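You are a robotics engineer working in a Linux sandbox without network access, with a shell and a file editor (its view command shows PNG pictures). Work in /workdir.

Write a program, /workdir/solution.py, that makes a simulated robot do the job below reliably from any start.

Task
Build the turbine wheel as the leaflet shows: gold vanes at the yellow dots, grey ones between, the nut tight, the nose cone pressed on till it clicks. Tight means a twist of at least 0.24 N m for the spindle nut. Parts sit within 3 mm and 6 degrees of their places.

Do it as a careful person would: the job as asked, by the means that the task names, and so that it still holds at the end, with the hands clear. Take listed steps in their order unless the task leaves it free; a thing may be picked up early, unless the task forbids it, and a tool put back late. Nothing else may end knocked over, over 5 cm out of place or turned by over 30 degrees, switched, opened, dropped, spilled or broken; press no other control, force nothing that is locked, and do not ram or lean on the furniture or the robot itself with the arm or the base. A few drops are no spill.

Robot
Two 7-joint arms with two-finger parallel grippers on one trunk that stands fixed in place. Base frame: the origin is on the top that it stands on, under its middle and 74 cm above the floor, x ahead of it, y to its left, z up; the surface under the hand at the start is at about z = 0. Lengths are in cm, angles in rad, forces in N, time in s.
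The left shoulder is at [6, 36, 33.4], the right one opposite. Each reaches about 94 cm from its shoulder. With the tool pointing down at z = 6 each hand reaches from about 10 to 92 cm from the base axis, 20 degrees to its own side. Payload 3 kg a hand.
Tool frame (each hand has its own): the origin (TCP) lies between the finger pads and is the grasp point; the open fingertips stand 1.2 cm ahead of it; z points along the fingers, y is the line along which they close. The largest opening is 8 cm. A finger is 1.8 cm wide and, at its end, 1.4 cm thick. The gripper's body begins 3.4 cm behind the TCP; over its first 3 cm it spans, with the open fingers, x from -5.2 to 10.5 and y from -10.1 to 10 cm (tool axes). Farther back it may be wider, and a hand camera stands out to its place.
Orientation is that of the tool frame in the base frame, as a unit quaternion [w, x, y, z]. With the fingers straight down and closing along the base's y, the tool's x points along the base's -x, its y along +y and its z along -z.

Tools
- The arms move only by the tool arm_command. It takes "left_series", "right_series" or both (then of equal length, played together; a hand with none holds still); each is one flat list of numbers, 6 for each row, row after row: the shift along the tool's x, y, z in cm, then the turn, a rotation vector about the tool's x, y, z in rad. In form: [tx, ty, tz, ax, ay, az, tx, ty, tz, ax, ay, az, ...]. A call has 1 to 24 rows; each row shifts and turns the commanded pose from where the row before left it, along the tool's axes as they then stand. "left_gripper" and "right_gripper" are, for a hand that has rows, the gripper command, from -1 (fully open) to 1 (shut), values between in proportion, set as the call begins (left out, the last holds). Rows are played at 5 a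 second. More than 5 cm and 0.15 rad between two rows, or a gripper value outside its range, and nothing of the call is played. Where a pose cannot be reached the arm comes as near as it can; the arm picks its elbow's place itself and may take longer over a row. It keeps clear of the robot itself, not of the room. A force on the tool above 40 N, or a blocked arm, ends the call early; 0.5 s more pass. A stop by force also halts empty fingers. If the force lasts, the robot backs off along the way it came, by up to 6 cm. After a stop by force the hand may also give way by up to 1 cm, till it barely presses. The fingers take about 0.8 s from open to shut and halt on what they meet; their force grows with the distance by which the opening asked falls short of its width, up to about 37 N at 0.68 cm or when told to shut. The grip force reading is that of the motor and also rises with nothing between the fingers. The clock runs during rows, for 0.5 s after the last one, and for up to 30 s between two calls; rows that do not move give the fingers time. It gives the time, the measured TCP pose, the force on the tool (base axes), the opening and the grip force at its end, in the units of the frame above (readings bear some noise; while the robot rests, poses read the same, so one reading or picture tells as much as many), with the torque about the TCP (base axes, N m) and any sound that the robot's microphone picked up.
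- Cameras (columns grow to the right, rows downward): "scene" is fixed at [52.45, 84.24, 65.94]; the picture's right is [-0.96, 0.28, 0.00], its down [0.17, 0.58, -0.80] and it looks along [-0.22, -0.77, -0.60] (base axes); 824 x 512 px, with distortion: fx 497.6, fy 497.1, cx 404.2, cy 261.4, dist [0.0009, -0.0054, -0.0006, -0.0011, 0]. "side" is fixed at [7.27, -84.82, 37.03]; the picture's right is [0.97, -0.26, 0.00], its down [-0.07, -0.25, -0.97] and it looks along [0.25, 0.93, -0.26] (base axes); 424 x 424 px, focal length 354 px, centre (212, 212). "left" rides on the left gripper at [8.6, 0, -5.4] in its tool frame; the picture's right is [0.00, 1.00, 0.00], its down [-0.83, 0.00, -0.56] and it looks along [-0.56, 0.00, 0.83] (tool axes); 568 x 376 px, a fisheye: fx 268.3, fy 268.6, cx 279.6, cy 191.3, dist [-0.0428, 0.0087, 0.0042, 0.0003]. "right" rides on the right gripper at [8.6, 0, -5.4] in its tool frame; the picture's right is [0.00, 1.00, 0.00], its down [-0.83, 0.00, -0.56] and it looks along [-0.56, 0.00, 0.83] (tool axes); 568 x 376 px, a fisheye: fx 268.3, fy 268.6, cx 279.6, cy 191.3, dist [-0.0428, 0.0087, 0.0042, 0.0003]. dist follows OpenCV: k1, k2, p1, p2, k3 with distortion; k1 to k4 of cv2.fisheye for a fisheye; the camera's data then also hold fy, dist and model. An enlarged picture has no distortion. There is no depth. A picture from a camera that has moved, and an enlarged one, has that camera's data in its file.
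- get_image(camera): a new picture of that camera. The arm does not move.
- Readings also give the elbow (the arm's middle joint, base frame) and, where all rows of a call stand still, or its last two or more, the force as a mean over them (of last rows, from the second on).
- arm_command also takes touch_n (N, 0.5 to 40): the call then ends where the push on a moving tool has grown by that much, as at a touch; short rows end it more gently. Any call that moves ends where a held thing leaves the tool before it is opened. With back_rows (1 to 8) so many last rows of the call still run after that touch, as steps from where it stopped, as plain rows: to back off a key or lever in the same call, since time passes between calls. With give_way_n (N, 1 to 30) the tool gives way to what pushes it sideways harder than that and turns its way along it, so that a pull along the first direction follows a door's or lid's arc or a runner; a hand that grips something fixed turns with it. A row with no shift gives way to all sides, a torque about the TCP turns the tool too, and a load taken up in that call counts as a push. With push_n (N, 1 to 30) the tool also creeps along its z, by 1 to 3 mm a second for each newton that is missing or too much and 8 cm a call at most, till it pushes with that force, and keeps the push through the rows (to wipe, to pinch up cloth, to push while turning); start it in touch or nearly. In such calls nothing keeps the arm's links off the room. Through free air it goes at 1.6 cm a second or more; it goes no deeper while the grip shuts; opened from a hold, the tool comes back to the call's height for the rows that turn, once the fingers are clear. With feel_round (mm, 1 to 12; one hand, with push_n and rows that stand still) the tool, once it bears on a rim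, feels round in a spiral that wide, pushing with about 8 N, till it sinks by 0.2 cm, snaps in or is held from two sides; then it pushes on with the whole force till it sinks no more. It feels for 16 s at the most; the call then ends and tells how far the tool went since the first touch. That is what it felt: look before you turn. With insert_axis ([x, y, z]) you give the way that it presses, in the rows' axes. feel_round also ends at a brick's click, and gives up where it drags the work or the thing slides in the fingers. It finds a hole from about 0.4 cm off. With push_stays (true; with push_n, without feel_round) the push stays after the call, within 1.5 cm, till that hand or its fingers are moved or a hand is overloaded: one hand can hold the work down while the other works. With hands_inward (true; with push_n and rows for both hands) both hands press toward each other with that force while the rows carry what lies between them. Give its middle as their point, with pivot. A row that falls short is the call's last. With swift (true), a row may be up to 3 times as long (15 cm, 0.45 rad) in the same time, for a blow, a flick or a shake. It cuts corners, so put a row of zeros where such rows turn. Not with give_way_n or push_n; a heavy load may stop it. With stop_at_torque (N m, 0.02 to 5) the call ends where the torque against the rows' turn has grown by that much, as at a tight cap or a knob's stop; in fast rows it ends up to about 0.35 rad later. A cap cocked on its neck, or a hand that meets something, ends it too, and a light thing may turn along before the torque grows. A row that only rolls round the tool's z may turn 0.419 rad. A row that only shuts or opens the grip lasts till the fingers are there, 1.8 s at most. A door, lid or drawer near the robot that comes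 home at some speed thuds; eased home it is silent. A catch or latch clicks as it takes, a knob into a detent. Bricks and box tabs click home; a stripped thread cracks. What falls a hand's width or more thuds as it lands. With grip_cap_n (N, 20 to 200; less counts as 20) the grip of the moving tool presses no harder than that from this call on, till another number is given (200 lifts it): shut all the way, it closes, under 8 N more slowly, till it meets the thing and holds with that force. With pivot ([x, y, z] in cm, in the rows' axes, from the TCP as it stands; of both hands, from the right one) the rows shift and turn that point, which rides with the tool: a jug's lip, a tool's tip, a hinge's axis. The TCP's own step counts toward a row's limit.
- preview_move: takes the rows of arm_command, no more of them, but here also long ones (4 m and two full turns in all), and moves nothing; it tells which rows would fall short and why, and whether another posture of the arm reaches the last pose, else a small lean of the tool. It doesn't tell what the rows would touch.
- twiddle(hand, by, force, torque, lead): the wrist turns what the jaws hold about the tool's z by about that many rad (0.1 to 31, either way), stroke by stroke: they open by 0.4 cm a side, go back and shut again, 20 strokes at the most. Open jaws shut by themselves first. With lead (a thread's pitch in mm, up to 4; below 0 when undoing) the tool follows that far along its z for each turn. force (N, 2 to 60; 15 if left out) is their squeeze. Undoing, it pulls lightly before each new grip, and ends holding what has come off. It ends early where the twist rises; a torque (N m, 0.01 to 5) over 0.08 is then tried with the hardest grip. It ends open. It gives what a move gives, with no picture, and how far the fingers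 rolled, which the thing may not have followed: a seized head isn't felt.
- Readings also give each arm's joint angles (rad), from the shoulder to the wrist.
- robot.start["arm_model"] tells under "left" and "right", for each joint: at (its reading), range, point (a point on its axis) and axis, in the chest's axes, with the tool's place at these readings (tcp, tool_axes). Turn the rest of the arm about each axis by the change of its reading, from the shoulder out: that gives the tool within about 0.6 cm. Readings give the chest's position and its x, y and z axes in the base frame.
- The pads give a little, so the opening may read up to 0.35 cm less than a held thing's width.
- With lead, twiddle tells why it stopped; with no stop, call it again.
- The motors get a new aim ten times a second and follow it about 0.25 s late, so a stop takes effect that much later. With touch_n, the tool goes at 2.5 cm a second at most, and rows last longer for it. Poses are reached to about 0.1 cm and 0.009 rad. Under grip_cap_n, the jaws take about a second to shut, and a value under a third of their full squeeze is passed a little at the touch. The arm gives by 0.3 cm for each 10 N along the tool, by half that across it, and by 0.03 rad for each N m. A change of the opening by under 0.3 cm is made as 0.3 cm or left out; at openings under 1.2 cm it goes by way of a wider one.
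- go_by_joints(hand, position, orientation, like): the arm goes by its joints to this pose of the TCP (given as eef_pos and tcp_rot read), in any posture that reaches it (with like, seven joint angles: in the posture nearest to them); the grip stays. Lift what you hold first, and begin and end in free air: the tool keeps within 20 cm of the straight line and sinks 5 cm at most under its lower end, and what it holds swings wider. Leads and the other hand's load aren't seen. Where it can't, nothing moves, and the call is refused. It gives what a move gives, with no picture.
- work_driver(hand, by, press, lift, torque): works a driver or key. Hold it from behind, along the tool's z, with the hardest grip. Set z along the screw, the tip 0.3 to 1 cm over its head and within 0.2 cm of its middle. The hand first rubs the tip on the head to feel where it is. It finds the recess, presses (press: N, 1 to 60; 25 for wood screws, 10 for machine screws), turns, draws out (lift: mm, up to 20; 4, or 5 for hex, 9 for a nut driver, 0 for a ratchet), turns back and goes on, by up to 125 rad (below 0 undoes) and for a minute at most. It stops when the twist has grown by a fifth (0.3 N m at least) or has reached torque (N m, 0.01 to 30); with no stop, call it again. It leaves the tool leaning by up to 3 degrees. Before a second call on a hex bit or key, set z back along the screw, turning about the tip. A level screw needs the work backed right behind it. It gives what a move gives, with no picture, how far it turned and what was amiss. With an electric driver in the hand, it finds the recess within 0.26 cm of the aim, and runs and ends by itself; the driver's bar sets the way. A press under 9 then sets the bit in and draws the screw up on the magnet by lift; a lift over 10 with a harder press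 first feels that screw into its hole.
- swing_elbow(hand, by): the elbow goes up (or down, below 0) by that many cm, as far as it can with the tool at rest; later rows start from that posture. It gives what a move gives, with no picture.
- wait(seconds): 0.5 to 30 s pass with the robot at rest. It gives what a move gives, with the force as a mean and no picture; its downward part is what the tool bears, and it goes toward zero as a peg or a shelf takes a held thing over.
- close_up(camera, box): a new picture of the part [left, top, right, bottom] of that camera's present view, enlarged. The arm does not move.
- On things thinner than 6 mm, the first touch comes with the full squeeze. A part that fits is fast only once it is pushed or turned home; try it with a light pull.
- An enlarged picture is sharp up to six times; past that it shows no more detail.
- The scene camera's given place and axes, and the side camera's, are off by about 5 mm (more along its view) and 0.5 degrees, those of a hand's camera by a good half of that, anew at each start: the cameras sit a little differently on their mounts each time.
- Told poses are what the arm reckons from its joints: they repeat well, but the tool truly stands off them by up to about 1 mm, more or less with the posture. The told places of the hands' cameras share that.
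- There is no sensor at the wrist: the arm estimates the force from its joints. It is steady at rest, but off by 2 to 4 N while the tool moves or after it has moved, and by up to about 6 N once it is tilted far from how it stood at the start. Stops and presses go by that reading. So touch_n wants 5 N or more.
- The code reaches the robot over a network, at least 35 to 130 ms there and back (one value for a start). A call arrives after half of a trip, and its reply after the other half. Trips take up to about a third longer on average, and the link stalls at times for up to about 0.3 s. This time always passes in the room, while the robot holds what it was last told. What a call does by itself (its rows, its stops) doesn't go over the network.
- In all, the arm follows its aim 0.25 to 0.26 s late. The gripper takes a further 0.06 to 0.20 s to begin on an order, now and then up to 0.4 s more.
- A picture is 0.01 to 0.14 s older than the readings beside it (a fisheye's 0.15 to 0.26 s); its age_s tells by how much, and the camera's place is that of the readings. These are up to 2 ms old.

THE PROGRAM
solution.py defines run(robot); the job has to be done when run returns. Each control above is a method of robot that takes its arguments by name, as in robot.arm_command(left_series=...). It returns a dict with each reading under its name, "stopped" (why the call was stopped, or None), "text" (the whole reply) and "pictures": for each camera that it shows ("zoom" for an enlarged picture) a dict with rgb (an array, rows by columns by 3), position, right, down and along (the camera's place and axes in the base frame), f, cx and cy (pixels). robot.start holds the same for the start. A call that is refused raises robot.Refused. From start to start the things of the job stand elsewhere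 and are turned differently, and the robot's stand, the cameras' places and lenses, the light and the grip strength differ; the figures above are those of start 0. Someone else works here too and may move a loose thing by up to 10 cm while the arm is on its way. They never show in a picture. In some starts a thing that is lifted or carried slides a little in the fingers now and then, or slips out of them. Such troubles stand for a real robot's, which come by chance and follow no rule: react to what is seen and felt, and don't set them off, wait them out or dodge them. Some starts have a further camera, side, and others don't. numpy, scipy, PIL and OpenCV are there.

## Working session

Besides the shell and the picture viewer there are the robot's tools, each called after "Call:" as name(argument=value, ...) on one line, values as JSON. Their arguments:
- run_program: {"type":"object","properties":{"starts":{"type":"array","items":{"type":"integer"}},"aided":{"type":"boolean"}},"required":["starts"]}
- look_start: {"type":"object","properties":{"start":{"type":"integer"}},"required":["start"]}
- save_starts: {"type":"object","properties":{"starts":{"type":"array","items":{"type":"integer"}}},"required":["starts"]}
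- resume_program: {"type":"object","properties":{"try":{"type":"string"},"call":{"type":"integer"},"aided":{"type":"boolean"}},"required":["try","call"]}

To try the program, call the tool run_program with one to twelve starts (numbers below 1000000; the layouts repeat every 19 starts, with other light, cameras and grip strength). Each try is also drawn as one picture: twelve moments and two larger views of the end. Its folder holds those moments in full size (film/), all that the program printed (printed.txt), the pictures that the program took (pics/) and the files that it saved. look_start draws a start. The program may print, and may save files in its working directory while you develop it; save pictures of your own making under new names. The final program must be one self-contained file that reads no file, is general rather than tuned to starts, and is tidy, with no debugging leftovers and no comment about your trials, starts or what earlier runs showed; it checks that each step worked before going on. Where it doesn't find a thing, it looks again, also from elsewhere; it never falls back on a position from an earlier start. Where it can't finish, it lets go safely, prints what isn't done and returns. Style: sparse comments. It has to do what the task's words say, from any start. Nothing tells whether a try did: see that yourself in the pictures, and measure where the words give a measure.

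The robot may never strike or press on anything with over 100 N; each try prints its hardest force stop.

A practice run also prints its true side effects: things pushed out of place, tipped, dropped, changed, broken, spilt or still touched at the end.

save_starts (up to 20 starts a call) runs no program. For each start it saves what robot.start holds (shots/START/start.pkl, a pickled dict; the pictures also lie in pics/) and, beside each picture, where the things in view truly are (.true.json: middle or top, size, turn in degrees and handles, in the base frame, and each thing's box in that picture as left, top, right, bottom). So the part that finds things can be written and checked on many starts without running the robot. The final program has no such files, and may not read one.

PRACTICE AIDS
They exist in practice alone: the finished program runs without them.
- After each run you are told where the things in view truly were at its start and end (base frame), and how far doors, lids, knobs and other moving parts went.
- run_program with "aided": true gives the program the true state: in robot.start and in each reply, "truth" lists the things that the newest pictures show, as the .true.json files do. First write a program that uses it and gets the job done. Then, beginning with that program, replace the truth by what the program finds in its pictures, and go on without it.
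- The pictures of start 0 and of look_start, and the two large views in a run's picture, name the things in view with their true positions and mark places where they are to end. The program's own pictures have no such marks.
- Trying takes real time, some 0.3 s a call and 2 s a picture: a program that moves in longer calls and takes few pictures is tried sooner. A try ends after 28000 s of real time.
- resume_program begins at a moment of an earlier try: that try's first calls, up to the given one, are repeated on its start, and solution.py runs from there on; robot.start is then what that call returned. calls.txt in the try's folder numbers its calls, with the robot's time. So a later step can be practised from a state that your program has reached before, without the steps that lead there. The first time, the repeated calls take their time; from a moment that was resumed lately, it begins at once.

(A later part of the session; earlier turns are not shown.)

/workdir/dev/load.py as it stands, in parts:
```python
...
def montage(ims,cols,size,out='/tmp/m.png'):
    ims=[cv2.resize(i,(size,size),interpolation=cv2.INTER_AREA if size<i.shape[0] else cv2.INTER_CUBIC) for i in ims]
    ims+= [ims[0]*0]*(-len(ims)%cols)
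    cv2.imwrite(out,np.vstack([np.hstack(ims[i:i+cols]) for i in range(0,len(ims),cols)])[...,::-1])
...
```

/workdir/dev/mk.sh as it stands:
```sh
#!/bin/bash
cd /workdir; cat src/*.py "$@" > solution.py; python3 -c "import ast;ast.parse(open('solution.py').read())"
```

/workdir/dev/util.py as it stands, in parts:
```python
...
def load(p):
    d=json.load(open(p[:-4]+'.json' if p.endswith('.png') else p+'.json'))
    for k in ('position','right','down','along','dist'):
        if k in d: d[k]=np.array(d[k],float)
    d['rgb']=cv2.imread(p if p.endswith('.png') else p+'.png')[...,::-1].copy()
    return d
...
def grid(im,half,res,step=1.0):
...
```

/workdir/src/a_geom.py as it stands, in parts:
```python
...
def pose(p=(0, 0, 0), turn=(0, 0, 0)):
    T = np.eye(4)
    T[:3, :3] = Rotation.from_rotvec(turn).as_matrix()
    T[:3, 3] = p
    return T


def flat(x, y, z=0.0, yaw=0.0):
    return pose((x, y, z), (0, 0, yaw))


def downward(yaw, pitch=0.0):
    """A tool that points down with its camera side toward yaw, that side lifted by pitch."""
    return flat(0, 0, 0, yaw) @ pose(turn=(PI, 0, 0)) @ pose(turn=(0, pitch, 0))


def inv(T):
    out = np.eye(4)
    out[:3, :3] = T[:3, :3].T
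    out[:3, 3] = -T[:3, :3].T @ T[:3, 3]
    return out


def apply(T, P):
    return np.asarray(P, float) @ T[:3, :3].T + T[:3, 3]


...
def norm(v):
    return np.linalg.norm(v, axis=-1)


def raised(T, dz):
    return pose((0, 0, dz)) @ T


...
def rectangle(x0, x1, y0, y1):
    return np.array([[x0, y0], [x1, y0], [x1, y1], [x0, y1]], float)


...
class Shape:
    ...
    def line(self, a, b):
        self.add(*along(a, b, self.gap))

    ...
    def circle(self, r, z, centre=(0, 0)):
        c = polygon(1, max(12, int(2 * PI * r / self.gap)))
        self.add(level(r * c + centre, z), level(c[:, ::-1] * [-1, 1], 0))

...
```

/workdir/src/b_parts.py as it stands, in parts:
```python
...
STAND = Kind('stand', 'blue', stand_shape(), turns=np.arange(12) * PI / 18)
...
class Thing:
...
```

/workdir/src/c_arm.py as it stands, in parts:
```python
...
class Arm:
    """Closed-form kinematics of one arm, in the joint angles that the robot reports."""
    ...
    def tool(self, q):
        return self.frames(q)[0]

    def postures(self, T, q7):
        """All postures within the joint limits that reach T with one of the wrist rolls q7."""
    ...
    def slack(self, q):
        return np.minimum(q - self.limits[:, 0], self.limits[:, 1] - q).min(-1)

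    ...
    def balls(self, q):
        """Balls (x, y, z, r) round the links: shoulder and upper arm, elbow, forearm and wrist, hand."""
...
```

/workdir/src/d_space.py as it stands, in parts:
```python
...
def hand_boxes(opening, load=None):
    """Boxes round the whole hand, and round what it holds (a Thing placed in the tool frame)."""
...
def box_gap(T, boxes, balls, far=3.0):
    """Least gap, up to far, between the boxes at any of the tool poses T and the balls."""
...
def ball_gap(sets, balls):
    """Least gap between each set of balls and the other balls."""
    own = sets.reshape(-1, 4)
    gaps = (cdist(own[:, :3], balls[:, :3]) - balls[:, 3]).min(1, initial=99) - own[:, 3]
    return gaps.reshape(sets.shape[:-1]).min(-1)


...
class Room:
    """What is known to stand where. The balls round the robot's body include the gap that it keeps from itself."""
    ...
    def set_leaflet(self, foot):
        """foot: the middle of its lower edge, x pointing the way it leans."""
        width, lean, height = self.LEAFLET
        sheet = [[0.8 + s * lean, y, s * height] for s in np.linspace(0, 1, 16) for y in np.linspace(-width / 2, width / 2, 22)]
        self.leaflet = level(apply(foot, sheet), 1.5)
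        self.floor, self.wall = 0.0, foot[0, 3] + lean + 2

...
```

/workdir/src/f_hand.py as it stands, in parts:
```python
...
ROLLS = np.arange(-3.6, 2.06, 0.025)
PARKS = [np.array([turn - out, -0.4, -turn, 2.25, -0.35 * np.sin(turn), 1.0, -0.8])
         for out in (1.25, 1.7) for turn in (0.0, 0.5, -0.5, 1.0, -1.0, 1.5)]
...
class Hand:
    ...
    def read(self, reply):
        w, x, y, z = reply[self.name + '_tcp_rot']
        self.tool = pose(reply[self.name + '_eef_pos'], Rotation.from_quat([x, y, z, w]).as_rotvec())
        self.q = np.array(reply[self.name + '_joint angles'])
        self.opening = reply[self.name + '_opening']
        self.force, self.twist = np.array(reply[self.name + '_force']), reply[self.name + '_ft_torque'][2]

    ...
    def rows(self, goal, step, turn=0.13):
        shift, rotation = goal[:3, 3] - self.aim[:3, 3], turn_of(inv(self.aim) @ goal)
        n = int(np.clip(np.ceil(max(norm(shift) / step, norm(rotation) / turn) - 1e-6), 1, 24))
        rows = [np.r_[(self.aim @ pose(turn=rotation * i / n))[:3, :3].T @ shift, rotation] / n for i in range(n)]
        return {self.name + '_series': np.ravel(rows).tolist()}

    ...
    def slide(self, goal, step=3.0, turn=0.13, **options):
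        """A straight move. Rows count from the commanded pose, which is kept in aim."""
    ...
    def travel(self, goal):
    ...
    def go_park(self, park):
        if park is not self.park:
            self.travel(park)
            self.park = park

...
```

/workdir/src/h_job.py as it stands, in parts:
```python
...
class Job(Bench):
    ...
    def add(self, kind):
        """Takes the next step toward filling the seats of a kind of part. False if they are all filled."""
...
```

View /tmp/m.png

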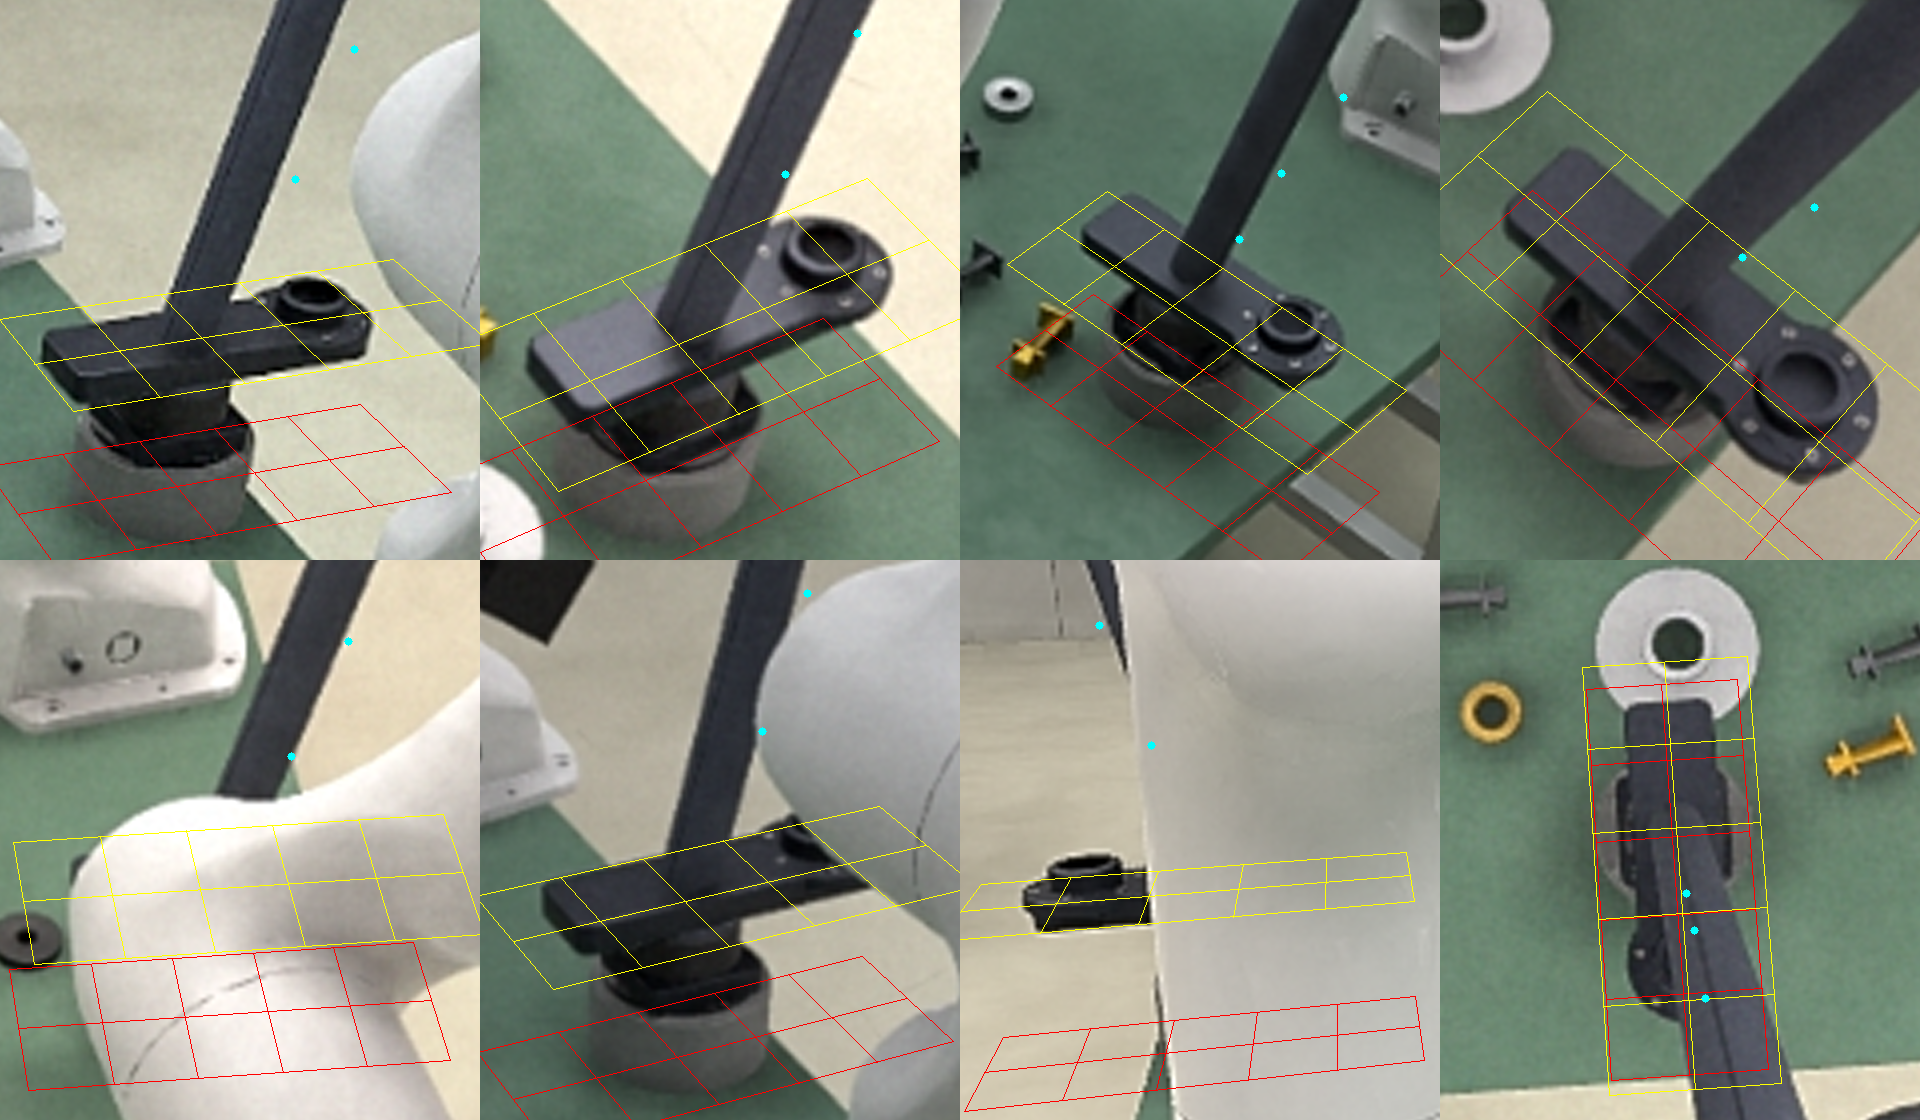

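```bash
cd /workdir && cat > dev/hops3.py <<'E'
exec(open('/workdir/dev/load.py').read())
np.set_printoptions(precision=1,suppress=True,linewidth=220)
S=pickle.load(open('shots/0/start.pkl','rb')); A={n:Arm(n,S) for n in('left','right')}; room=Room([a.shoulder for a in A.values()])
FOOT=np.array([[0,0,2.5,5]]+[[x,0,9.5,3.2] for x in np.arange(-10,5.1,2.5)])
POLE=np.array([[0.3-0.22*(z-10.8),0,z,2.3] for z in np.arange(12,90,2.5)])
COL=room.body[len(Room.MAST):]
def metrics(n,q,oq,op):
    a=A[n]; o=A['left' if n=='right' else 'right']; B=a.balls(q); O=o.balls(oq); T=a.tool(q); bx=hand_boxes(op)
    own=norm(B[...,:4,None,:3]-B[...,None,9:,:3])-B[...,:4,None,3]-B[...,None,9:,3]
    return np.array([ball_gap(B[:,4:13],FOOT).min(),box_gap(T,bx,FOOT,9),ball_gap(B[:,2:13],POLE).min(),box_gap(T,bx,POLE,9),ball_gap(B[:,4:13],COL).min(),box_gap(T,bx,COL,9),own.min(),ball_gap(B[:,:13],O).min(),box_gap(T,bx,O,9),10*a.slack(q).min()]).clip(-9,9)
ok=[];seen=set()
print('link-foot hand-foot link-pole hand-pole link-col hand-col own link-other hand-other slack*10')
for r in sys.argv[1:]:
    for n,q0,q1,oq,q2,op in pickle.load(open(f'{r}/hops.pkl','rb')):
        q=np.linspace(q0,q1,40); m=metrics(n,q,oq,op)
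        if q2 is not None: ok.append(np.r_[metrics(n,q2[None],oq,op),m])
        elif tuple(q1.round(1)) not in seen and not (op<6 and (abs(q0[4])>1.6 or abs(q1[4])>1.5)):
            seen.add(tuple(q1.round(1))); T=A[n].tool(q)[:,:3,3]
            print(r[-7:],n[0],'path',m,'end',metrics(n,q[-1:],oq,op),'tcp',T[-1].round(),op)
ok=np.array(ok); print(len(ok),'ok; lowest (end, path):\n',np.sort(ok,0)[:8])
E
ls runs/*/hops.pkl; python3 dev/hops3.py $(dirname $(ls runs/*/hops.pkl))
```

```text
runs/025_start0/hops.pkl
runs/025_start11/hops.pkl
runs/025_start3/hops.pkl
runs/025_start7/hops.pkl
runs/027_start0/hops.pkl
runs/027_start11/hops.pkl
runs/027_start7/hops.pkl
link-foot hand-foot link-pole hand-pole link-col hand-col own link-other hand-other slack*10
_start0 l path [9.  9.  0.4 9.  9.  6.7 9.  4.9 6.9 3.5] end [9.  9.  0.4 9.  9.  6.7 9.  4.9 6.9 3.5] tcp [ 29. -27.  10.] 3.88
_start0 l path [9.  9.  5.5 9.  9.  6.7 9.  5.9 4.3 1.8] end [9.  9.  5.5 9.  9.  6.7 9.  5.9 6.9 1.8] tcp [ 29. -27.  10.] 3.88
_start0 l path [9.  9.  6.9 9.  9.  8.  9.  8.  3.8 2.5] end [9.  9.  7.1 9.  9.  8.  9.  8.  3.8 2.5] tcp [ 30. -26.  21.] 3.88
_start0 l path [9.  9.  6.9 9.  9.  7.2 9.  6.5 3.2 1.3] end [9.  9.  7.9 9.  9.  7.2 9.  6.5 3.2 1.3] tcp [ 29. -27.  21.] 3.88
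_start0 l path [ 9.   9.  -0.9  9.   8.9  6.7  9.   4.5  6.7  1.4] end [ 9.   9.  -0.9  9.   8.9  6.7  9.   4.5  6.9  4. ] tcp [ 29. -27.  10.] 3.88
_start0 l path [9.  9.  2.4 9.  9.  8.2 9.  7.5 4.1 2.4] end [9.  9.  2.4 9.  9.  8.2 9.  7.5 4.1 2.8] tcp [ 29. -26.  21.] 3.88
_start7 r path [9.  9.  9.  9.  3.9 9.  1.4 9.  9.  1. ] end [9.  9.  9.  9.  3.9 9.  1.4 9.  9.  1. ] tcp [ 22. -14.  21.] 3.86
_start7 r path [9.  9.  6.7 9.  9.  9.  9.  9.  9.  5.7] end [9.  9.  6.7 9.  9.  9.  9.  9.  9.  5.7] tcp [ -1. -62.  75.] 3.9
_start7 l path [9. 9. 9. 9. 9. 9. 9. 9. 9. 2.] end [9. 9. 9. 9. 9. 9. 9. 9. 9. 2.] tcp [-7. 37. 79.] 3.94
_start7 l path [9.  7.7 3.3 5.7 7.  1.5 9.  5.  2.8 3.7] end [9.  7.7 3.3 7.9 7.3 2.4 9.  8.8 9.  4. ] tcp [  4. -15.   9.] 3.9
_start7 l path [9.  7.7 4.7 7.9 6.6 1.4 9.  4.5 4.6 5.7] end [9.  7.7 4.7 7.9 7.3 2.4 9.  8.6 9.  5.7] tcp [  4. -15.   9.] 3.9
_start7 l path [9.  7.7 6.4 7.9 6.1 1.4 9.  4.1 2.8 7.4] end [9.  7.7 6.4 7.9 7.3 2.4 9.  8.7 9.  7.4] tcp [  4. -15.   9.] 3.9
_start7 l path [9.  7.7 2.3 7.9 6.6 1.1 9.  4.2 2.4 2.5] end [9.  7.7 2.3 7.9 7.3 2.4 9.  8.4 9.  2.5] tcp [  4. -15.   9.] 3.9
_start7 l path [9.  0.2 3.4 0.6 9.  9.  9.  9.  7.7 1. ] end [9.  0.2 3.4 1.1 9.  9.  9.  9.  9.  3.5] tcp [11. -7.  9.] 2.56
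_start7 l path [9.  3.3 4.8 0.6 9.  9.  9.  9.  9.  2.3] end [9.  3.3 4.8 0.7 9.  9.  9.  9.  9.  2.9] tcp [ 8. -8. 13.] 2.56
_start7 l path [9.  3.8 5.1 0.7 9.  9.  9.  9.  9.  2.1] end [9.  3.8 5.1 0.7 9.  9.  9.  9.  9.  2.8] tcp [ 8. -8. 14.] 2.56
_start7 l path [9.  0.2 4.5 1.  9.  9.  9.  9.  8.  2.1] end [9.  0.2 4.5 1.1 9.  9.  9.  9.  9.  2.3] tcp [11. -7.  9.] 2.56
_start7 l path [9.  0.2 5.3 1.1 9.  9.  9.  9.  5.2 1.3] end [9.  0.2 5.3 1.1 9.  9.  9.  9.  9.  1.3] tcp [11. -7.  9.] 2.56
_start7 l path [9.  0.2 3.  1.1 9.  9.  9.  9.  9.  1.2] end [9.  0.2 3.  1.1 9.  9.  9.  9.  9.  4. ] tcp [11. -7.  9.] 2.56
_start7 l path [9.  9.  5.5 3.1 9.  9.  9.  9.  9.  1.2] end [9.  9.  5.5 3.4 9.  9.  9.  9.  9.  2.6] tcp [ 10. -10.  21.] 2.56
_start7 l path [9.  9.  4.4 3.4 9.  9.  9.  9.  9.  2.2] end [9.  9.  4.4 3.7 9.  9.  9.  9.  9.  4.3] tcp [ 11. -10.  21.] 2.56
_start7 l path [9.  9.  5.4 3.4 9.  9.  9.  9.  9.  2.2] end [9.  9.  5.4 3.7 9.  9.  9.  9.  9.  3.2] tcp [ 10. -10.  23.] 2.56
_start7 l path [9.  8.9 4.  3.4 9.  9.  9.  9.  9.  2.2] end [9.  8.9 4.  3.5 9.  9.  9.  9.  9.  5. ] tcp [11. -7. 21.] 2.56
_start7 l path [9.  9.  5.4 3.4 9.  9.  9.  9.  9.  2.2] end [9.  9.  5.4 3.7 9.  9.  9.  9.  9.  4.1] tcp [10. -9. 24.] 2.56
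_start7 l path [9.  4.3 6.3 1.9 9.  9.  9.  9.  9.  1.3] end [9.  4.3 6.4 2.2 9.  9.  9.  9.  9.  1.3] tcp [11. -7. 14.] 2.56
_start7 l path [9.  4.3 6.2 2.1 5.8 1.8 9.  6.7 9.  1.3] end [9.  4.3 6.2 2.1 9.  9.  9.  9.  9.  1.3] tcp [11. -7. 14.] 2.56
_start7 l path [9.  4.3 6.2 2.1 9.  9.  9.  9.  9.  1.1] end [9.  4.3 6.2 2.1 9.  9.  9.  9.  9.  1.3] tcp [11. -7. 14.] 2.56
_start7 l path [9.  5.5 6.7 3.3 9.  9.  9.  9.  9.  1.2] end [9.  5.5 6.7 3.3 9.  9.  9.  9.  9.  1.3] tcp [12. -7. 16.] 2.56
_start7 l path [9.  5.2 6.3 3.5 9.  9.  9.  9.  9.  1.9] end [9.  5.2 6.3 3.5 9.  9.  9.  9.  9.  1.9] tcp [12. -7. 16.] 2.56
_start7 l path [9.  4.9 6.1 3.7 9.  9.  9.  9.  9.  2.2] end [9.  4.9 6.2 3.7 9.  9.  9.  9.  9.  2.2] tcp [12. -6. 15.] 2.56
_start7 l path [9.  9.  9.  9.  9.  9.  9.  9.  9.  3.9] end [9.  9.  9.  9.  9.  9.  9.  9.  9.  4.3] tcp [25. 57. 64.] 2.56
_start7 l path [9.  9.  7.7 9.  6.1 2.8 9.  9.  9.  3.5] end [9.  9.  7.7 9.  6.1 2.8 9.  9.  9.  3.5] tcp [ 24. -42.  10.] 5.69
_start7 l path [9.  9.  4.2 9.  5.1 2.8 9.  6.6 7.9 4.8] end [9.  9.  4.2 9.  5.1 2.8 9.  6.6 7.9 4.8] tcp [ 24. -42.  10.] 5.69
785 ok; lowest (end, path):
 [[ 4.7  0.1 -0.6  0.9  0.7  0.8  1.6  2.   2.8  0.5  4.7  0.2 -0.6 -0.7  0.5  0.5  1.6  1.5  1.6  0.3]
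 [ 6.2  0.6  0.6  0.9  3.2  1.2  2.1  2.7  2.8  0.6  4.7  0.3 -0.6 -0.2  0.7  0.8  2.1  2.7  2.2  0.5]
 [ 8.7  0.7  0.7  1.   3.9  1.2  2.2  2.8  3.   0.6  6.   0.4  0.4 -0.1  3.   0.8  2.2  2.7  2.4  0.5]
 [ 8.8  0.7  0.9  1.   4.2  1.5  2.3  2.9  3.3  0.6  6.3  0.4  0.5  0.9  3.1  0.9  2.2  2.8  2.4  0.6]
 [ 9.   0.7  1.1  1.1  4.5  1.6  2.4  3.1  3.4  0.6  8.7  0.6  0.6  0.9  3.9  1.1  2.3  2.9  2.7  0.6]
 [ 9.   0.8  1.6  1.6  5.1  1.8  2.5  3.1  3.5  0.6  8.7  0.6  0.7  0.9  3.9  1.2  2.3  2.9  2.7  0.6]
 [ 9.   1.1  1.8  1.8  5.2  1.8  2.6  3.8  3.6  0.6  8.7  0.6  0.8  1.   4.1  1.2  2.3  2.9  2.8  0.6]
 [ 9.   1.3  2.2  2.   5.2  2.   2.6  3.9  3.9  0.7  8.8  0.6  0.9  1.1  4.1  1.2  2.4  3.1  2.9  0.6]]
```

```bash
cd /workdir && for f in runs/02[5-7]*/trace.txt; do grep -H "left the tool\|slipped\|missed" $f | cut -c6-260; done | head -50; sed -n '86,102p' runs/027_start11/trace.txt | cut -c1-220; grep -B12 -A3 "missed the sleeve" runs/027_start0/trace.txt | cut -c1-220
```

```text
025_start7/trace.txt:  t=136 l arm_com {} -> [ 39.61 -16.35   6.67] F[-0.6 -0.4 -0.6] M0.09 o=1.86 g=0.0 STOP stopped in row 4 (left hand): the held thing left the tool; the commanded pose is now the measured one 
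025_start7/trace.txt:!! SETBACK the gold vane slipped out of the fingers
025_start7/trace.txt:    raise Setback(f'the {name} slipped out of the fingers')
025_start7/trace.txt:<run_path>.Setback: the gold vane slipped out of the fingers
027_start0/trace.txt:!! SETBACK the fingers missed the sleeve
027_start11/trace.txt:!! SETBACK the fingers missed the gold vane
027_start11/trace.txt:  t=887 r arm_com {} -> [16.45 14.95  9.46] F[-2.2 -1.9 -1.4] M-0.09 o=0.0 g=24.5 STOP stopped in row 6 (right hand): the held thing left the tool; the commanded pose is now the measured one 
027_start11/trace.txt:!! SETBACK the gold vane slipped out of the fingers
027_start11/trace.txt:!! SETBACK the fingers missed the gold vane
027_start11/trace.txt:!! SETBACK the fingers missed the gold vane
027_start11/trace.txt:!! SETBACK the fingers missed the gold vane
027_start11/trace.txt:!! SETBACK the fingers missed the gold vane
027_start11/trace.txt:!! SETBACK the fingers missed the gold vane
027_start11/trace.txt:!! SETBACK the fingers missed the gold vane
027_start7/trace.txt:  t=289 r arm_com {} -> [46.9  32.84 11.07] F[-0.2 -0.8 -1.3] M0.12 o=0.0 g=19.5 STOP stopped in row 6 (right hand): the held thing left the tool; the commanded pose is now the measured one 
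027_start7/trace.txt:!! SETBACK the disc slipped out of the fingers
027_start7/trace.txt:  t=684 l arm_com {} -> [  4.47 -12.97   9.03] F[-0.3  1.   0. ] M0.02 o=0.0 g=0.1 STOP stopped in row 6 (left hand): the held thing left the tool; the commanded pose is now the measured one 
027_start7/trace.txt:!! SETBACK the gold vane slipped out of the fingers
027_start7/trace.txt:  t=1286 r arm_com {} -> [ 8.5  17.34  8.25] F[-1.9 -0.5 -0.7] M-0.26 o=0.0 g=30.7 STOP stopped in row 6 (right hand): the held thing left the tool; the commanded pose is now the measured one 
027_start7/trace.txt:!! SETBACK the grey vane slipped out of the fingers
== take [('gold vane', 'left', array([41.312, 42.461]), np.float64(0.0))] cpu 16
  t=106 l arm_com {'left_gripper': -0.7375} -> [41.19 55.03 37.81] F[-1.1  0.9 -1.1] M0.13 o=7.0 g=0.1  
  t=109 l go_by_j {} -> [41.27 42.5   9.43] F[0.5 0.4 0.5] M0.03 o=7.0 g=0.1  
  t=110 l wait {'seconds': 0.5} -> [41.29 42.47  9.39] F[ 0.9 -0.3 -0.4] M0.16 o=7.0 g=0.0  
 view 16 f=818 tool-aim [ 0.019  0.014  0.007  0.001 -0.     0.001]
   locate grey vane score 0.82 off [-0.027 -0.058 -0.012 -0.001 -0.001  0.006]
  t=111 l arm_com {} -> [41.39 42.48  9.39] F[-0.2 -0.3 -0.1] M0.15 o=7.0 g=0.1  
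  t=112 l arm_com {} -> [41.36 42.47  5.43] F[-0.6 -0.8 -0.4] M0.2 o=7.0 g=0.2  
  t=114 l arm_com {'touch_n': 8} -> [41.37 42.47  1.37] F[-0.3  0.3  0.1] M0.32 o=7.0 g=0.1  
  t=116 l arm_com {'left_gripper': 1.0} -> [41.36 42.46  1.37] F[-0.3  0.3  0.1] M0.31 o=0.0 g=24.0  
  t=117 l arm_com {'left_gripper': -0.7375} -> [41.36 42.46  1.36] F[-0.2  0.4  0. ] M0.29 o=6.98 g=0.1  
  t=119 l arm_com {} -> [41.42 42.46  9.41] F[-0.8 -0.3 -1.2] M0.05 o=6.98 g=0.2  
!! SETBACK the fingers missed the gold vane
  t=122 l go_by_j {} -> [47.34 42.42 37.83] F[-1.3  0.1 -0.2] M-0.06 o=6.98 g=0.0  
  t=123 l wait {'seconds': 0.5} -> [47.35 42.42 37.79] F[-1.2  0.  -0.3] M-0.06 o=6.98 g=0.1  
 view 17 f=451 tool-aim [ 0.006 -0.029  0.008  0.001  0.002  0.   ]
   detect 17 [('disc', 51.0, 57.0), ('nose cone', 34.8, 60.1), ('gold vane', 25.0, 52.7), ('gold vane', 41.4, 49.7), ('gold vane', 18.4, 40.7), ('grey vane', 22.8, 29.6), ('grey vane', 39.1, 34.0)]
  t=222 r go_by_j {} -> [ 51.02 -34.16  41.94] F[ 0.8 -0.7  1.5] M-0.04 o=3.88 g=0.0  
  t=224 r go_by_j {} -> [ 21.4  -82.42  45.7 ] F[ 1.6 -1.6  0.9] M0.02 o=3.88 g=0.1  
  t=227 l go_by_j {} -> [45.68 44.4   9.57] F[ 1.5 -0.9  0.5] M0.13 o=5.1 g=0.2  
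  t=228 l wait {'seconds': 0.5} -> [45.67 44.42  9.58] F[ 1.5 -0.9  0.4] M0.14 o=5.1 g=0.1  
 view 24 f=1127 tool-aim [-0.015 -0.02   0.02  -0.002  0.001 -0.005]
   locate sleeve score 0.84 off [-0.02   0.013  0.006  0.    -0.     0.075]
  t=229 l arm_com {} -> [45.66 44.44  9.61] F[1.1 1.1 0.7] M0.05 o=5.1 g=0.0  
  t=230 l arm_com {} -> [45.68 44.44  5.61] F[1.1 0.7 1.6] M0.14 o=5.1 g=0.1  
  t=233 l arm_com {'touch_n': 8} -> [45.72 44.46  1.61] F[0.6 0.1 1.9] M0.18 o=5.1 g=0.2  
  t=234 l arm_com {'left_gripper': 1.0} -> [45.71 44.46  1.61] F[0.7 0.1 1.9] M0.18 o=0.0 g=28.0  
  t=236 l arm_com {'left_gripper': -0.2749999999999999} -> [45.71 44.46  1.61] F[0.7 0.1 1.9] M0.18 o=5.1 g=0.1  
  t=237 l arm_com {} -> [45.64 44.45  9.6 ] F[ 2.4 -0.2  0.3] M0.1 o=5.1 g=0.0  
!! SETBACK the fingers missed the sleeve
  t=240 l go_by_j {} -> [51.63 44.42 37.82] F[-0.1 -1.6  1.2] M-0.08 o=5.1 g=0.0  
  t=241 l wait {'seconds': 0.5} -> [51.63 44.42 37.78] F[ 0.  -1.7  1.3] M-0.08 o=5.1 g=0.0  
 view 25 f=451 tool-aim [ 0.024 -0.004  0.026  0.001 -0.002  0.004]
```

```bash
cd /workdir && sed -n '791,835p' runs/027_start11/trace.txt | grep "view\|locate\|detect" | cut -c1-150; cat > /tmp/v.py <<'E'
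exec(open('/workdir/dev/load.py').read())
D=pickle.load(open('runs/027_start11/views.pkl','rb'))
sel=[i for i,d in enumerate(D) if any(f[0]=='locate' and 'vane' in f[1] and f[2][2,3]<0.3 for f in d['fits'])]
print(sel)
ids=sel[:4]+sel[-14:]
ims=[]
for i in ids:
    im=cv2.imdecode(D[i]['jpg'],1); cv2.putText(im,str(i),(10,40),0,1.2,(255,255,255),2); ims.append(im)
montage(ims,6,320)
E
python3 /tmp/v.py
```

```text
 view 73 f=913 tool-aim [ 0.04   0.039  0.02   0.001 -0.002  0.002]
   locate grey vane score 0.96 off [-0.043 -0.005 -0.045  0.     0.001  0.004]
 view 74 f=454 tool-aim [-0.001 -0.017 -0.016 -0.001  0.002  0.001]
   detect 74 [('grey vane', 22.8, 29.5), ('grey vane', 21.4, 6.7), ('washer', 9.1, -6.6), ('grey vane', 12.9, 6.0), ('gold vane', 13.9, 16.7), ('nut',
 view 75 f=780 tool-aim [ 0.027  0.003  0.     0.004 -0.001  0.004]
   locate grey vane score 0.38 off [-0.245  0.305 -0.027 -0.    -0.002  0.085]
 view 76 f=454 tool-aim [-0.026 -0.006  0.017  0.004  0.001  0.003]
   detect 76 [('grey vane', 22.8, 29.6), ('grey vane', 21.4, 6.7), ('washer', 9.1, -6.6), ('grey vane', 12.9, 5.6), ('gold vane', 14.0, 16.3), ('grey 
 view 77 f=914 tool-aim [-0.046  0.019 -0.029 -0.001  0.001  0.004]
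   locate grey vane score 0.42 off [-0.391 -0.226 -0.004  0.001 -0.    -0.095]
[16, 18, 20, 22, 24, 32, 35, 38, 41, 44, 47, 49, 51, 53, 55, 57, 59, 61, 63, 65, 67, 69, 71, 73, 75, 77, 78, 80, 82, 84, 86, 88, 90, 92, 94, 96, 98]
```

View /tmp/m.png

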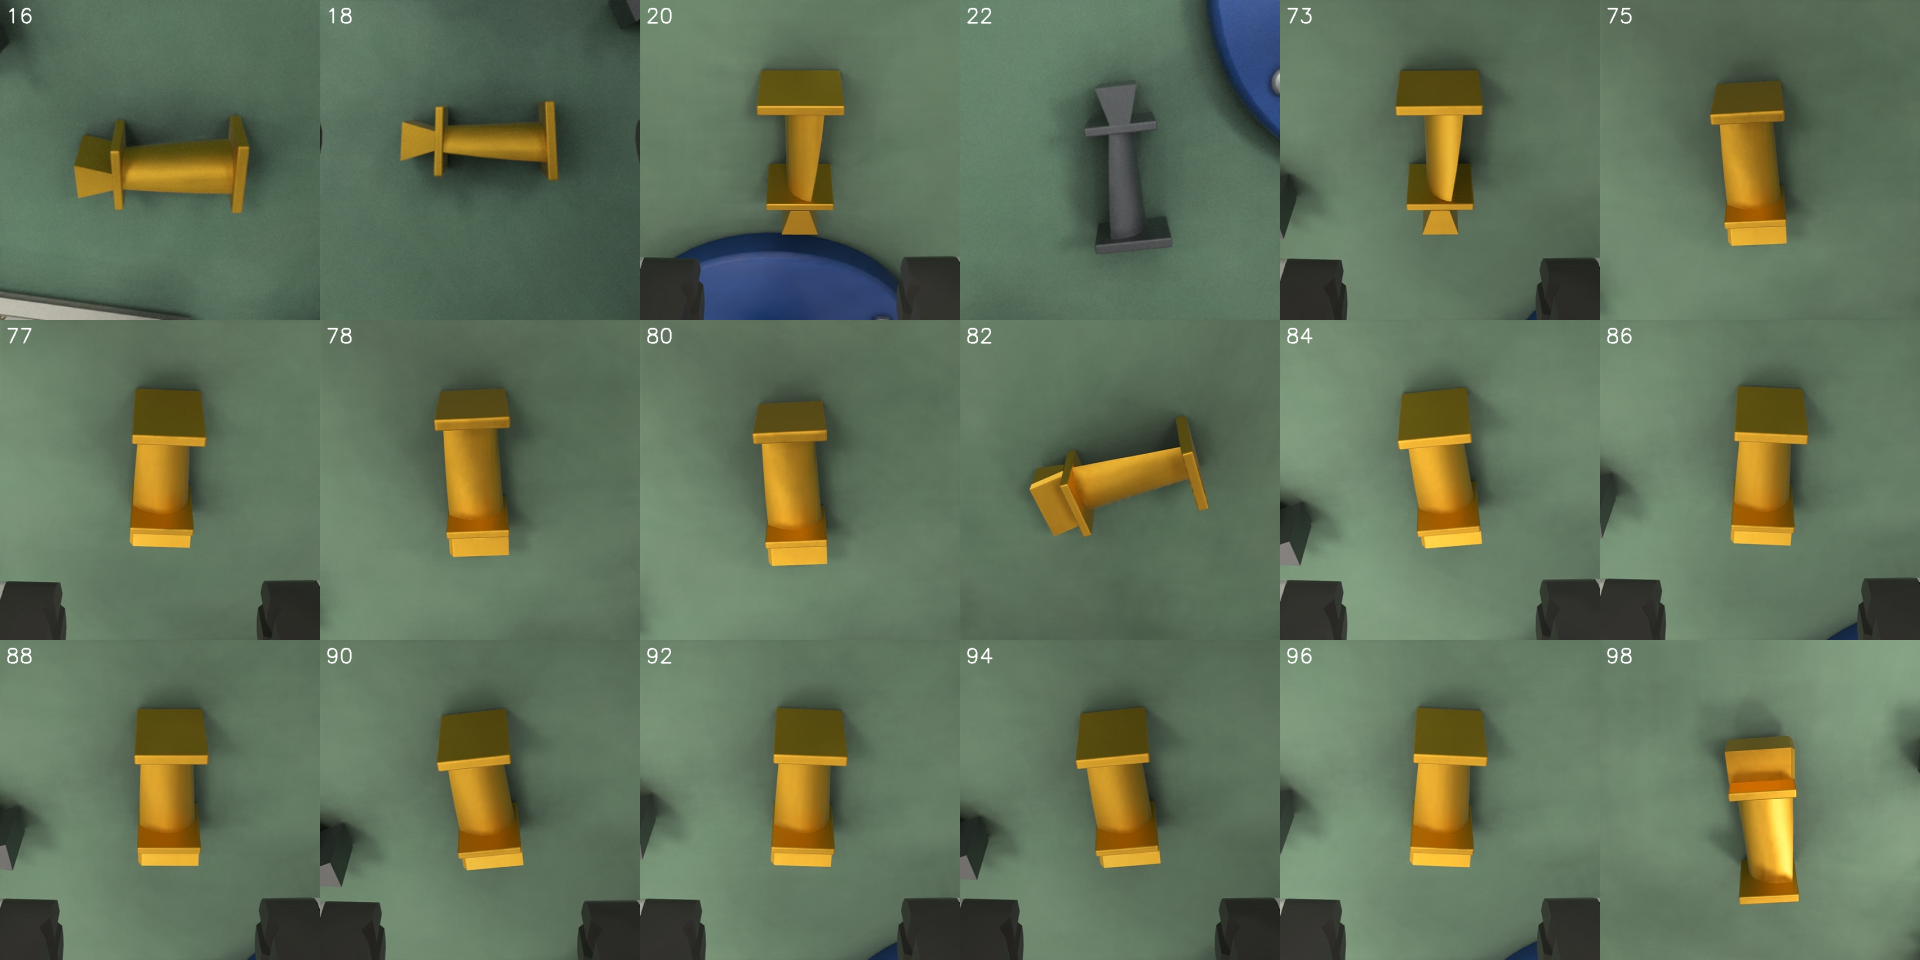

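```bash
cd /workdir && cat > dev/hops4.py <<'E'
exec(open('/workdir/dev/hops3.py').read().split('ok=[]')[0])
import matplotlib; matplotlib.use('Agg'); import matplotlib.pyplot as plt
PO=np.array([[0.3-0.22*(z-10.8),0,z] for z in np.arange(12,90,0.7)])
BR=np.array([[x,y,z] for x in (7.5,5,2.5,0) for y in(-2.7,0,2.7) for z in(8,10.8)])
fig,ax=plt.subplots(2,4,figsize=(20,10))
Z=[(-4,2),(-11,-4),(-18,-11),(-28,-18)]
for r in sys.argv[1:]:
    for n,q0,q1,oq,q2,op in pickle.load(open(f'{r}/hops.pkl','rb')):
        if q2 is None and (op<6 and (abs(q0[4])>1.6 or abs(q1[4])>1.5)): continue
        T=A[n].tool(q1 if q2 is None else q2); o=A['left' if n=='right' else 'right']
        CO=np.array([[*o.shoulder[:2],z] for z in np.arange(0,34,1.)])
        for row,P in enumerate((PO,CO)):
            P=apply(inv(T),P)
            for a,(z0,z1) in zip(ax[row],Z):
                p=P[(P[:,2]>z0)&(P[:,2]<=z1)]; a.plot(p[:,0],p[:,1],'-' if len(p)>1 else '.',color='r' if q2 is None else 'g',lw=3,alpha=0.6)
for row in (0,1):
  for a,(z0,z1) in zip(ax[row],Z):
    for b in hand_boxes(4):
        if b[2]<z1 and b[5]>z0: a.add_patch(plt.Rectangle(b[:2],b[3]-b[0],b[4]-b[1],fill=False))
    a.set_xlim(-26,26); a.set_ylim(-26,26); a.set_title(f'{["pole","other column"][row]} {z0} {z1}'); a.grid()
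plt.tight_layout(); plt.savefig('/tmp/m.png',dpi=80)
E
python3 dev/hops4.py $(dirname $(ls runs/*/hops.pkl)) && echo done
```

```text
Traceback (most recent call last):
  File "/workdir/dev/hops4.py", line 2, in <module>
    import matplotlib; matplotlib.use('Agg'); import matplotlib.pyplot as plt
    ^^^^^^^^^^^^^^^^^
ModuleNotFoundError: No module named 'matplotlib'
```

```bash
cd /workdir && cat > dev/hops4.py <<'E'
exec(open('/workdir/dev/hops3.py').read().split('ok=[]')[0])
PO=np.array([[0.3-0.22*(z-10.8),0,z] for z in np.arange(12,90,0.7)])
Z=[(-4,2),(-11,-4),(-18,-11),(-28,-18)]
ims=np.full((2,4,470,470,3),255,np.uint8); px=lambda p:tuple((235+9*np.array(p[:2])*[1,-1]).astype(int).tolist())
for row in (0,1):
  for a,(z0,z1) in zip(ims[row],Z):
    for t in range(-25,26,5): cv2.line(a,px((t,-26)),px((t,26)),(220,220,220)); cv2.line(a,px((-26,t)),px((26,t)),(220,220,220))
    for b in hand_boxes(4):
        if b[2]<z1 and b[5]>z0: cv2.rectangle(a,px(b[:2]),px(b[3:5]),(0,0,0))
    cv2.putText(a,f'{["pole","other column"][row]} {z0} {z1}',(5,15),0,0.5,(0,0,0)); a[:,0]=0; a[0]=0
for r in sys.argv[1:]:
    for n,q0,q1,oq,q2,op in pickle.load(open(f'{r}/hops.pkl','rb')):
        if q2 is None and (op<6 and (abs(q0[4])>1.6 or abs(q1[4])>1.5)): continue
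        T=A[n].tool(q1 if q2 is None else q2); o=A['left' if n=='right' else 'right']
        CO=np.array([[*o.shoulder[:2],z] for z in np.arange(0,34,1.)])
        for row,P in enumerate((PO,CO)):
            P=apply(inv(T),P)
            for a,(z0,z1) in zip(ims[row],Z):
                for p in P[(P[:,2]>z0)&(P[:,2]<=z1)]: cv2.circle(a,px(p),3 if q2 is None else 2,(0,0,255) if q2 is None else (0,160,0),1 if q2 is None else -1)
cv2.imwrite('/tmp/m.png',np.vstack([np.hstack(r) for r in ims]))
E
python3 dev/hops4.py $(dirname $(ls runs/*/hops.pkl)) && echo done
```

```text
done
```

View /tmp/m.png

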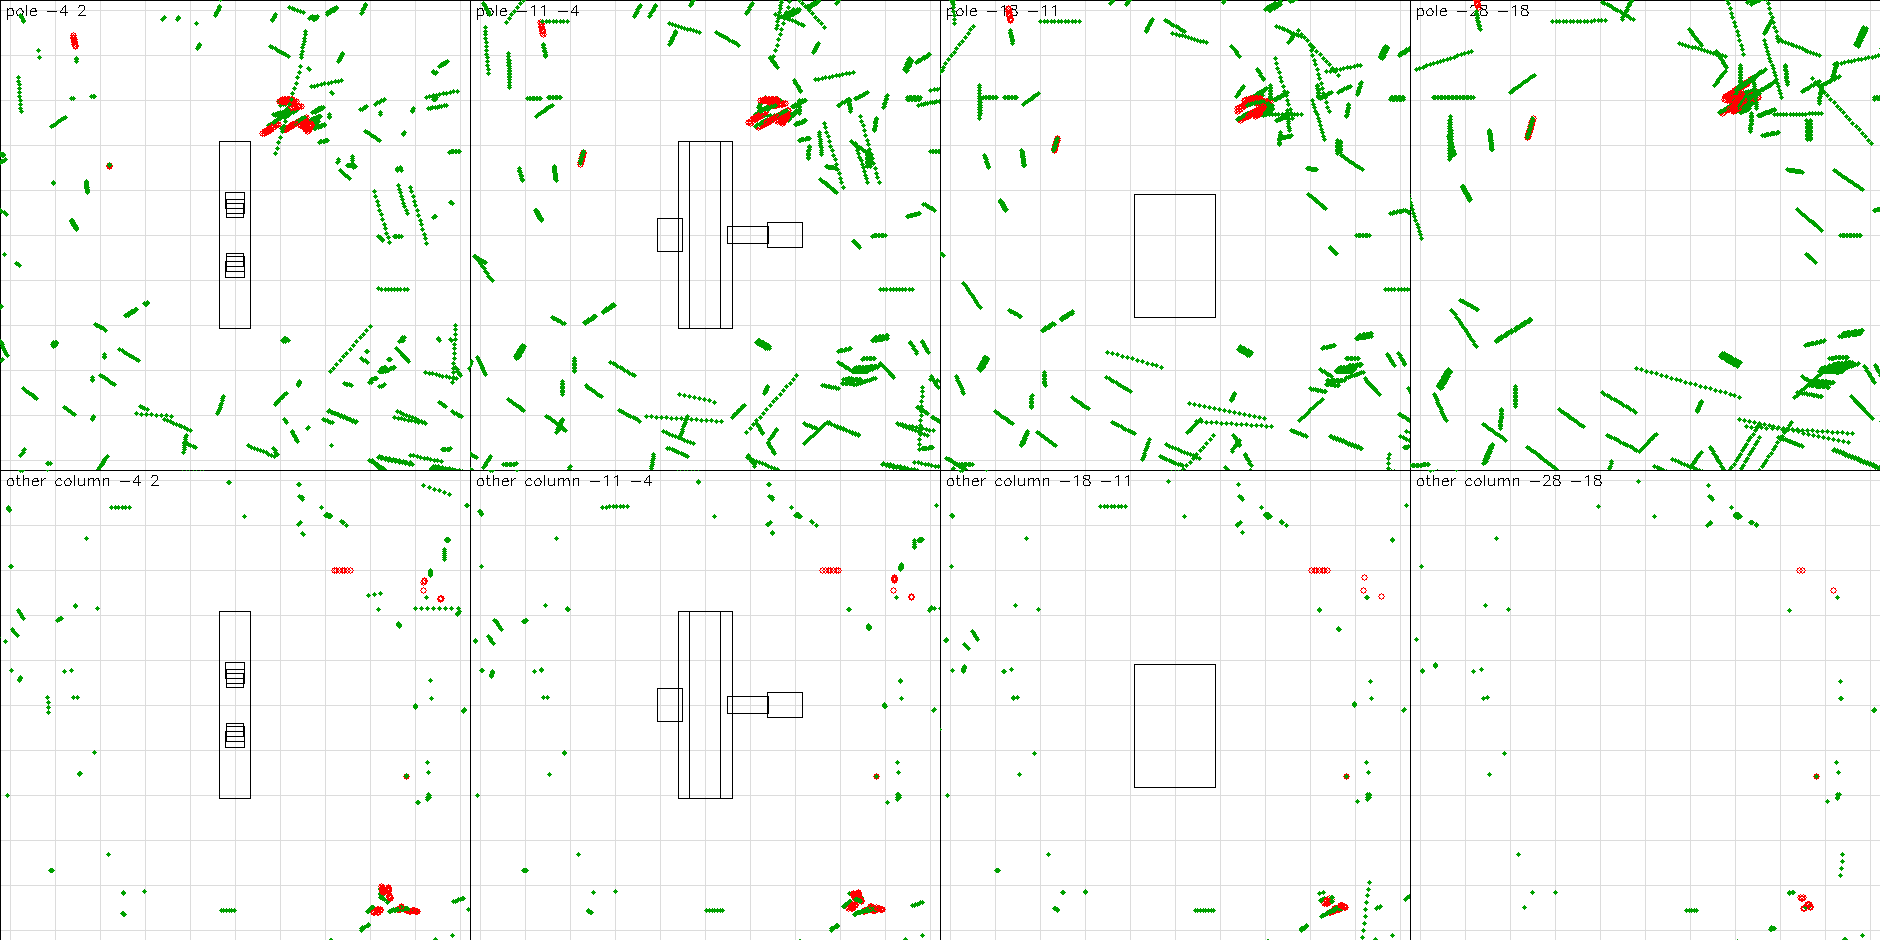

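```bash
cd /workdir && cat > /tmp/e1.py <<'E'

def run(robot):
    job=Job(robot); room=job.room; L,R=job.hands
    room.built.append(Thing(STAND,flat(27.5,0))); room.set_leaflet(flat(44,0,0,0))
    def prev(h,T,step=2):
        t=robot.preview_move(**h.rows(T,step))['text']; return t
    def goq(h,q):
        try: h.travel(np.array(q)); return True
        except Setback as e: print('fail',e); return False
    L.go_park(PARKS[0])
    for q in ([0.552,-0.24,-0.755,2.863,2.782,-0.482,-1.95],):
        T=R.arm.tool(q); print('from start',robot.preview_move(**R.rows(raised(T,-13),99,9))['text'])
    for yaw in (0,1.57,-1.57,3.14):
        for x in (23.6,26,29):
            T=pose((x,-42.3,1.4))@downward(yaw); print(x,yaw,len(R.arm.postures(T,ROLLS)),robot.preview_move(**R.rows(T,99,9))['text'][-230:])
    R.go_park(PARKS[0])
    goq(L,[1.679,-0.087,-0.188,2.515,0.176,0.754,1.869])
    for q in ([1.896,0.187,-0.398,2.603,0.193,0.378,1.85],[0.405,-0.174,1.101,2.56,0.246,0.571,1.817]):
        print('pole',prev(L,L.arm.tool(q)))
    T=L.aim
    for d in ((-8,0,0),(0,8,0),(0,0,-14),(0,-16,0)): print(d,T[:3,3].round(1),prev(L,pose(d)@T,0.5 if max(map(abs,d))<10 else 1))
    goq(L,[1.164,0.096,0.408,2.3,-0.11,0.771,-2.628])
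    T=L.arm.tool([1.032,0.393,0.546,2.327,-0.418,0.512,-3.075]); print('base',prev(L,T))
    L.slide(T); print(L.q,L.tool[:3,3])
    for d in ((0,0,-7),(0,-8,0)): print(d,prev(L,pose(d)@T,0.5))
    L.slide(raised(T,12))
E
dev/mk.sh /tmp/e1.py
```

```text
(no output)
```

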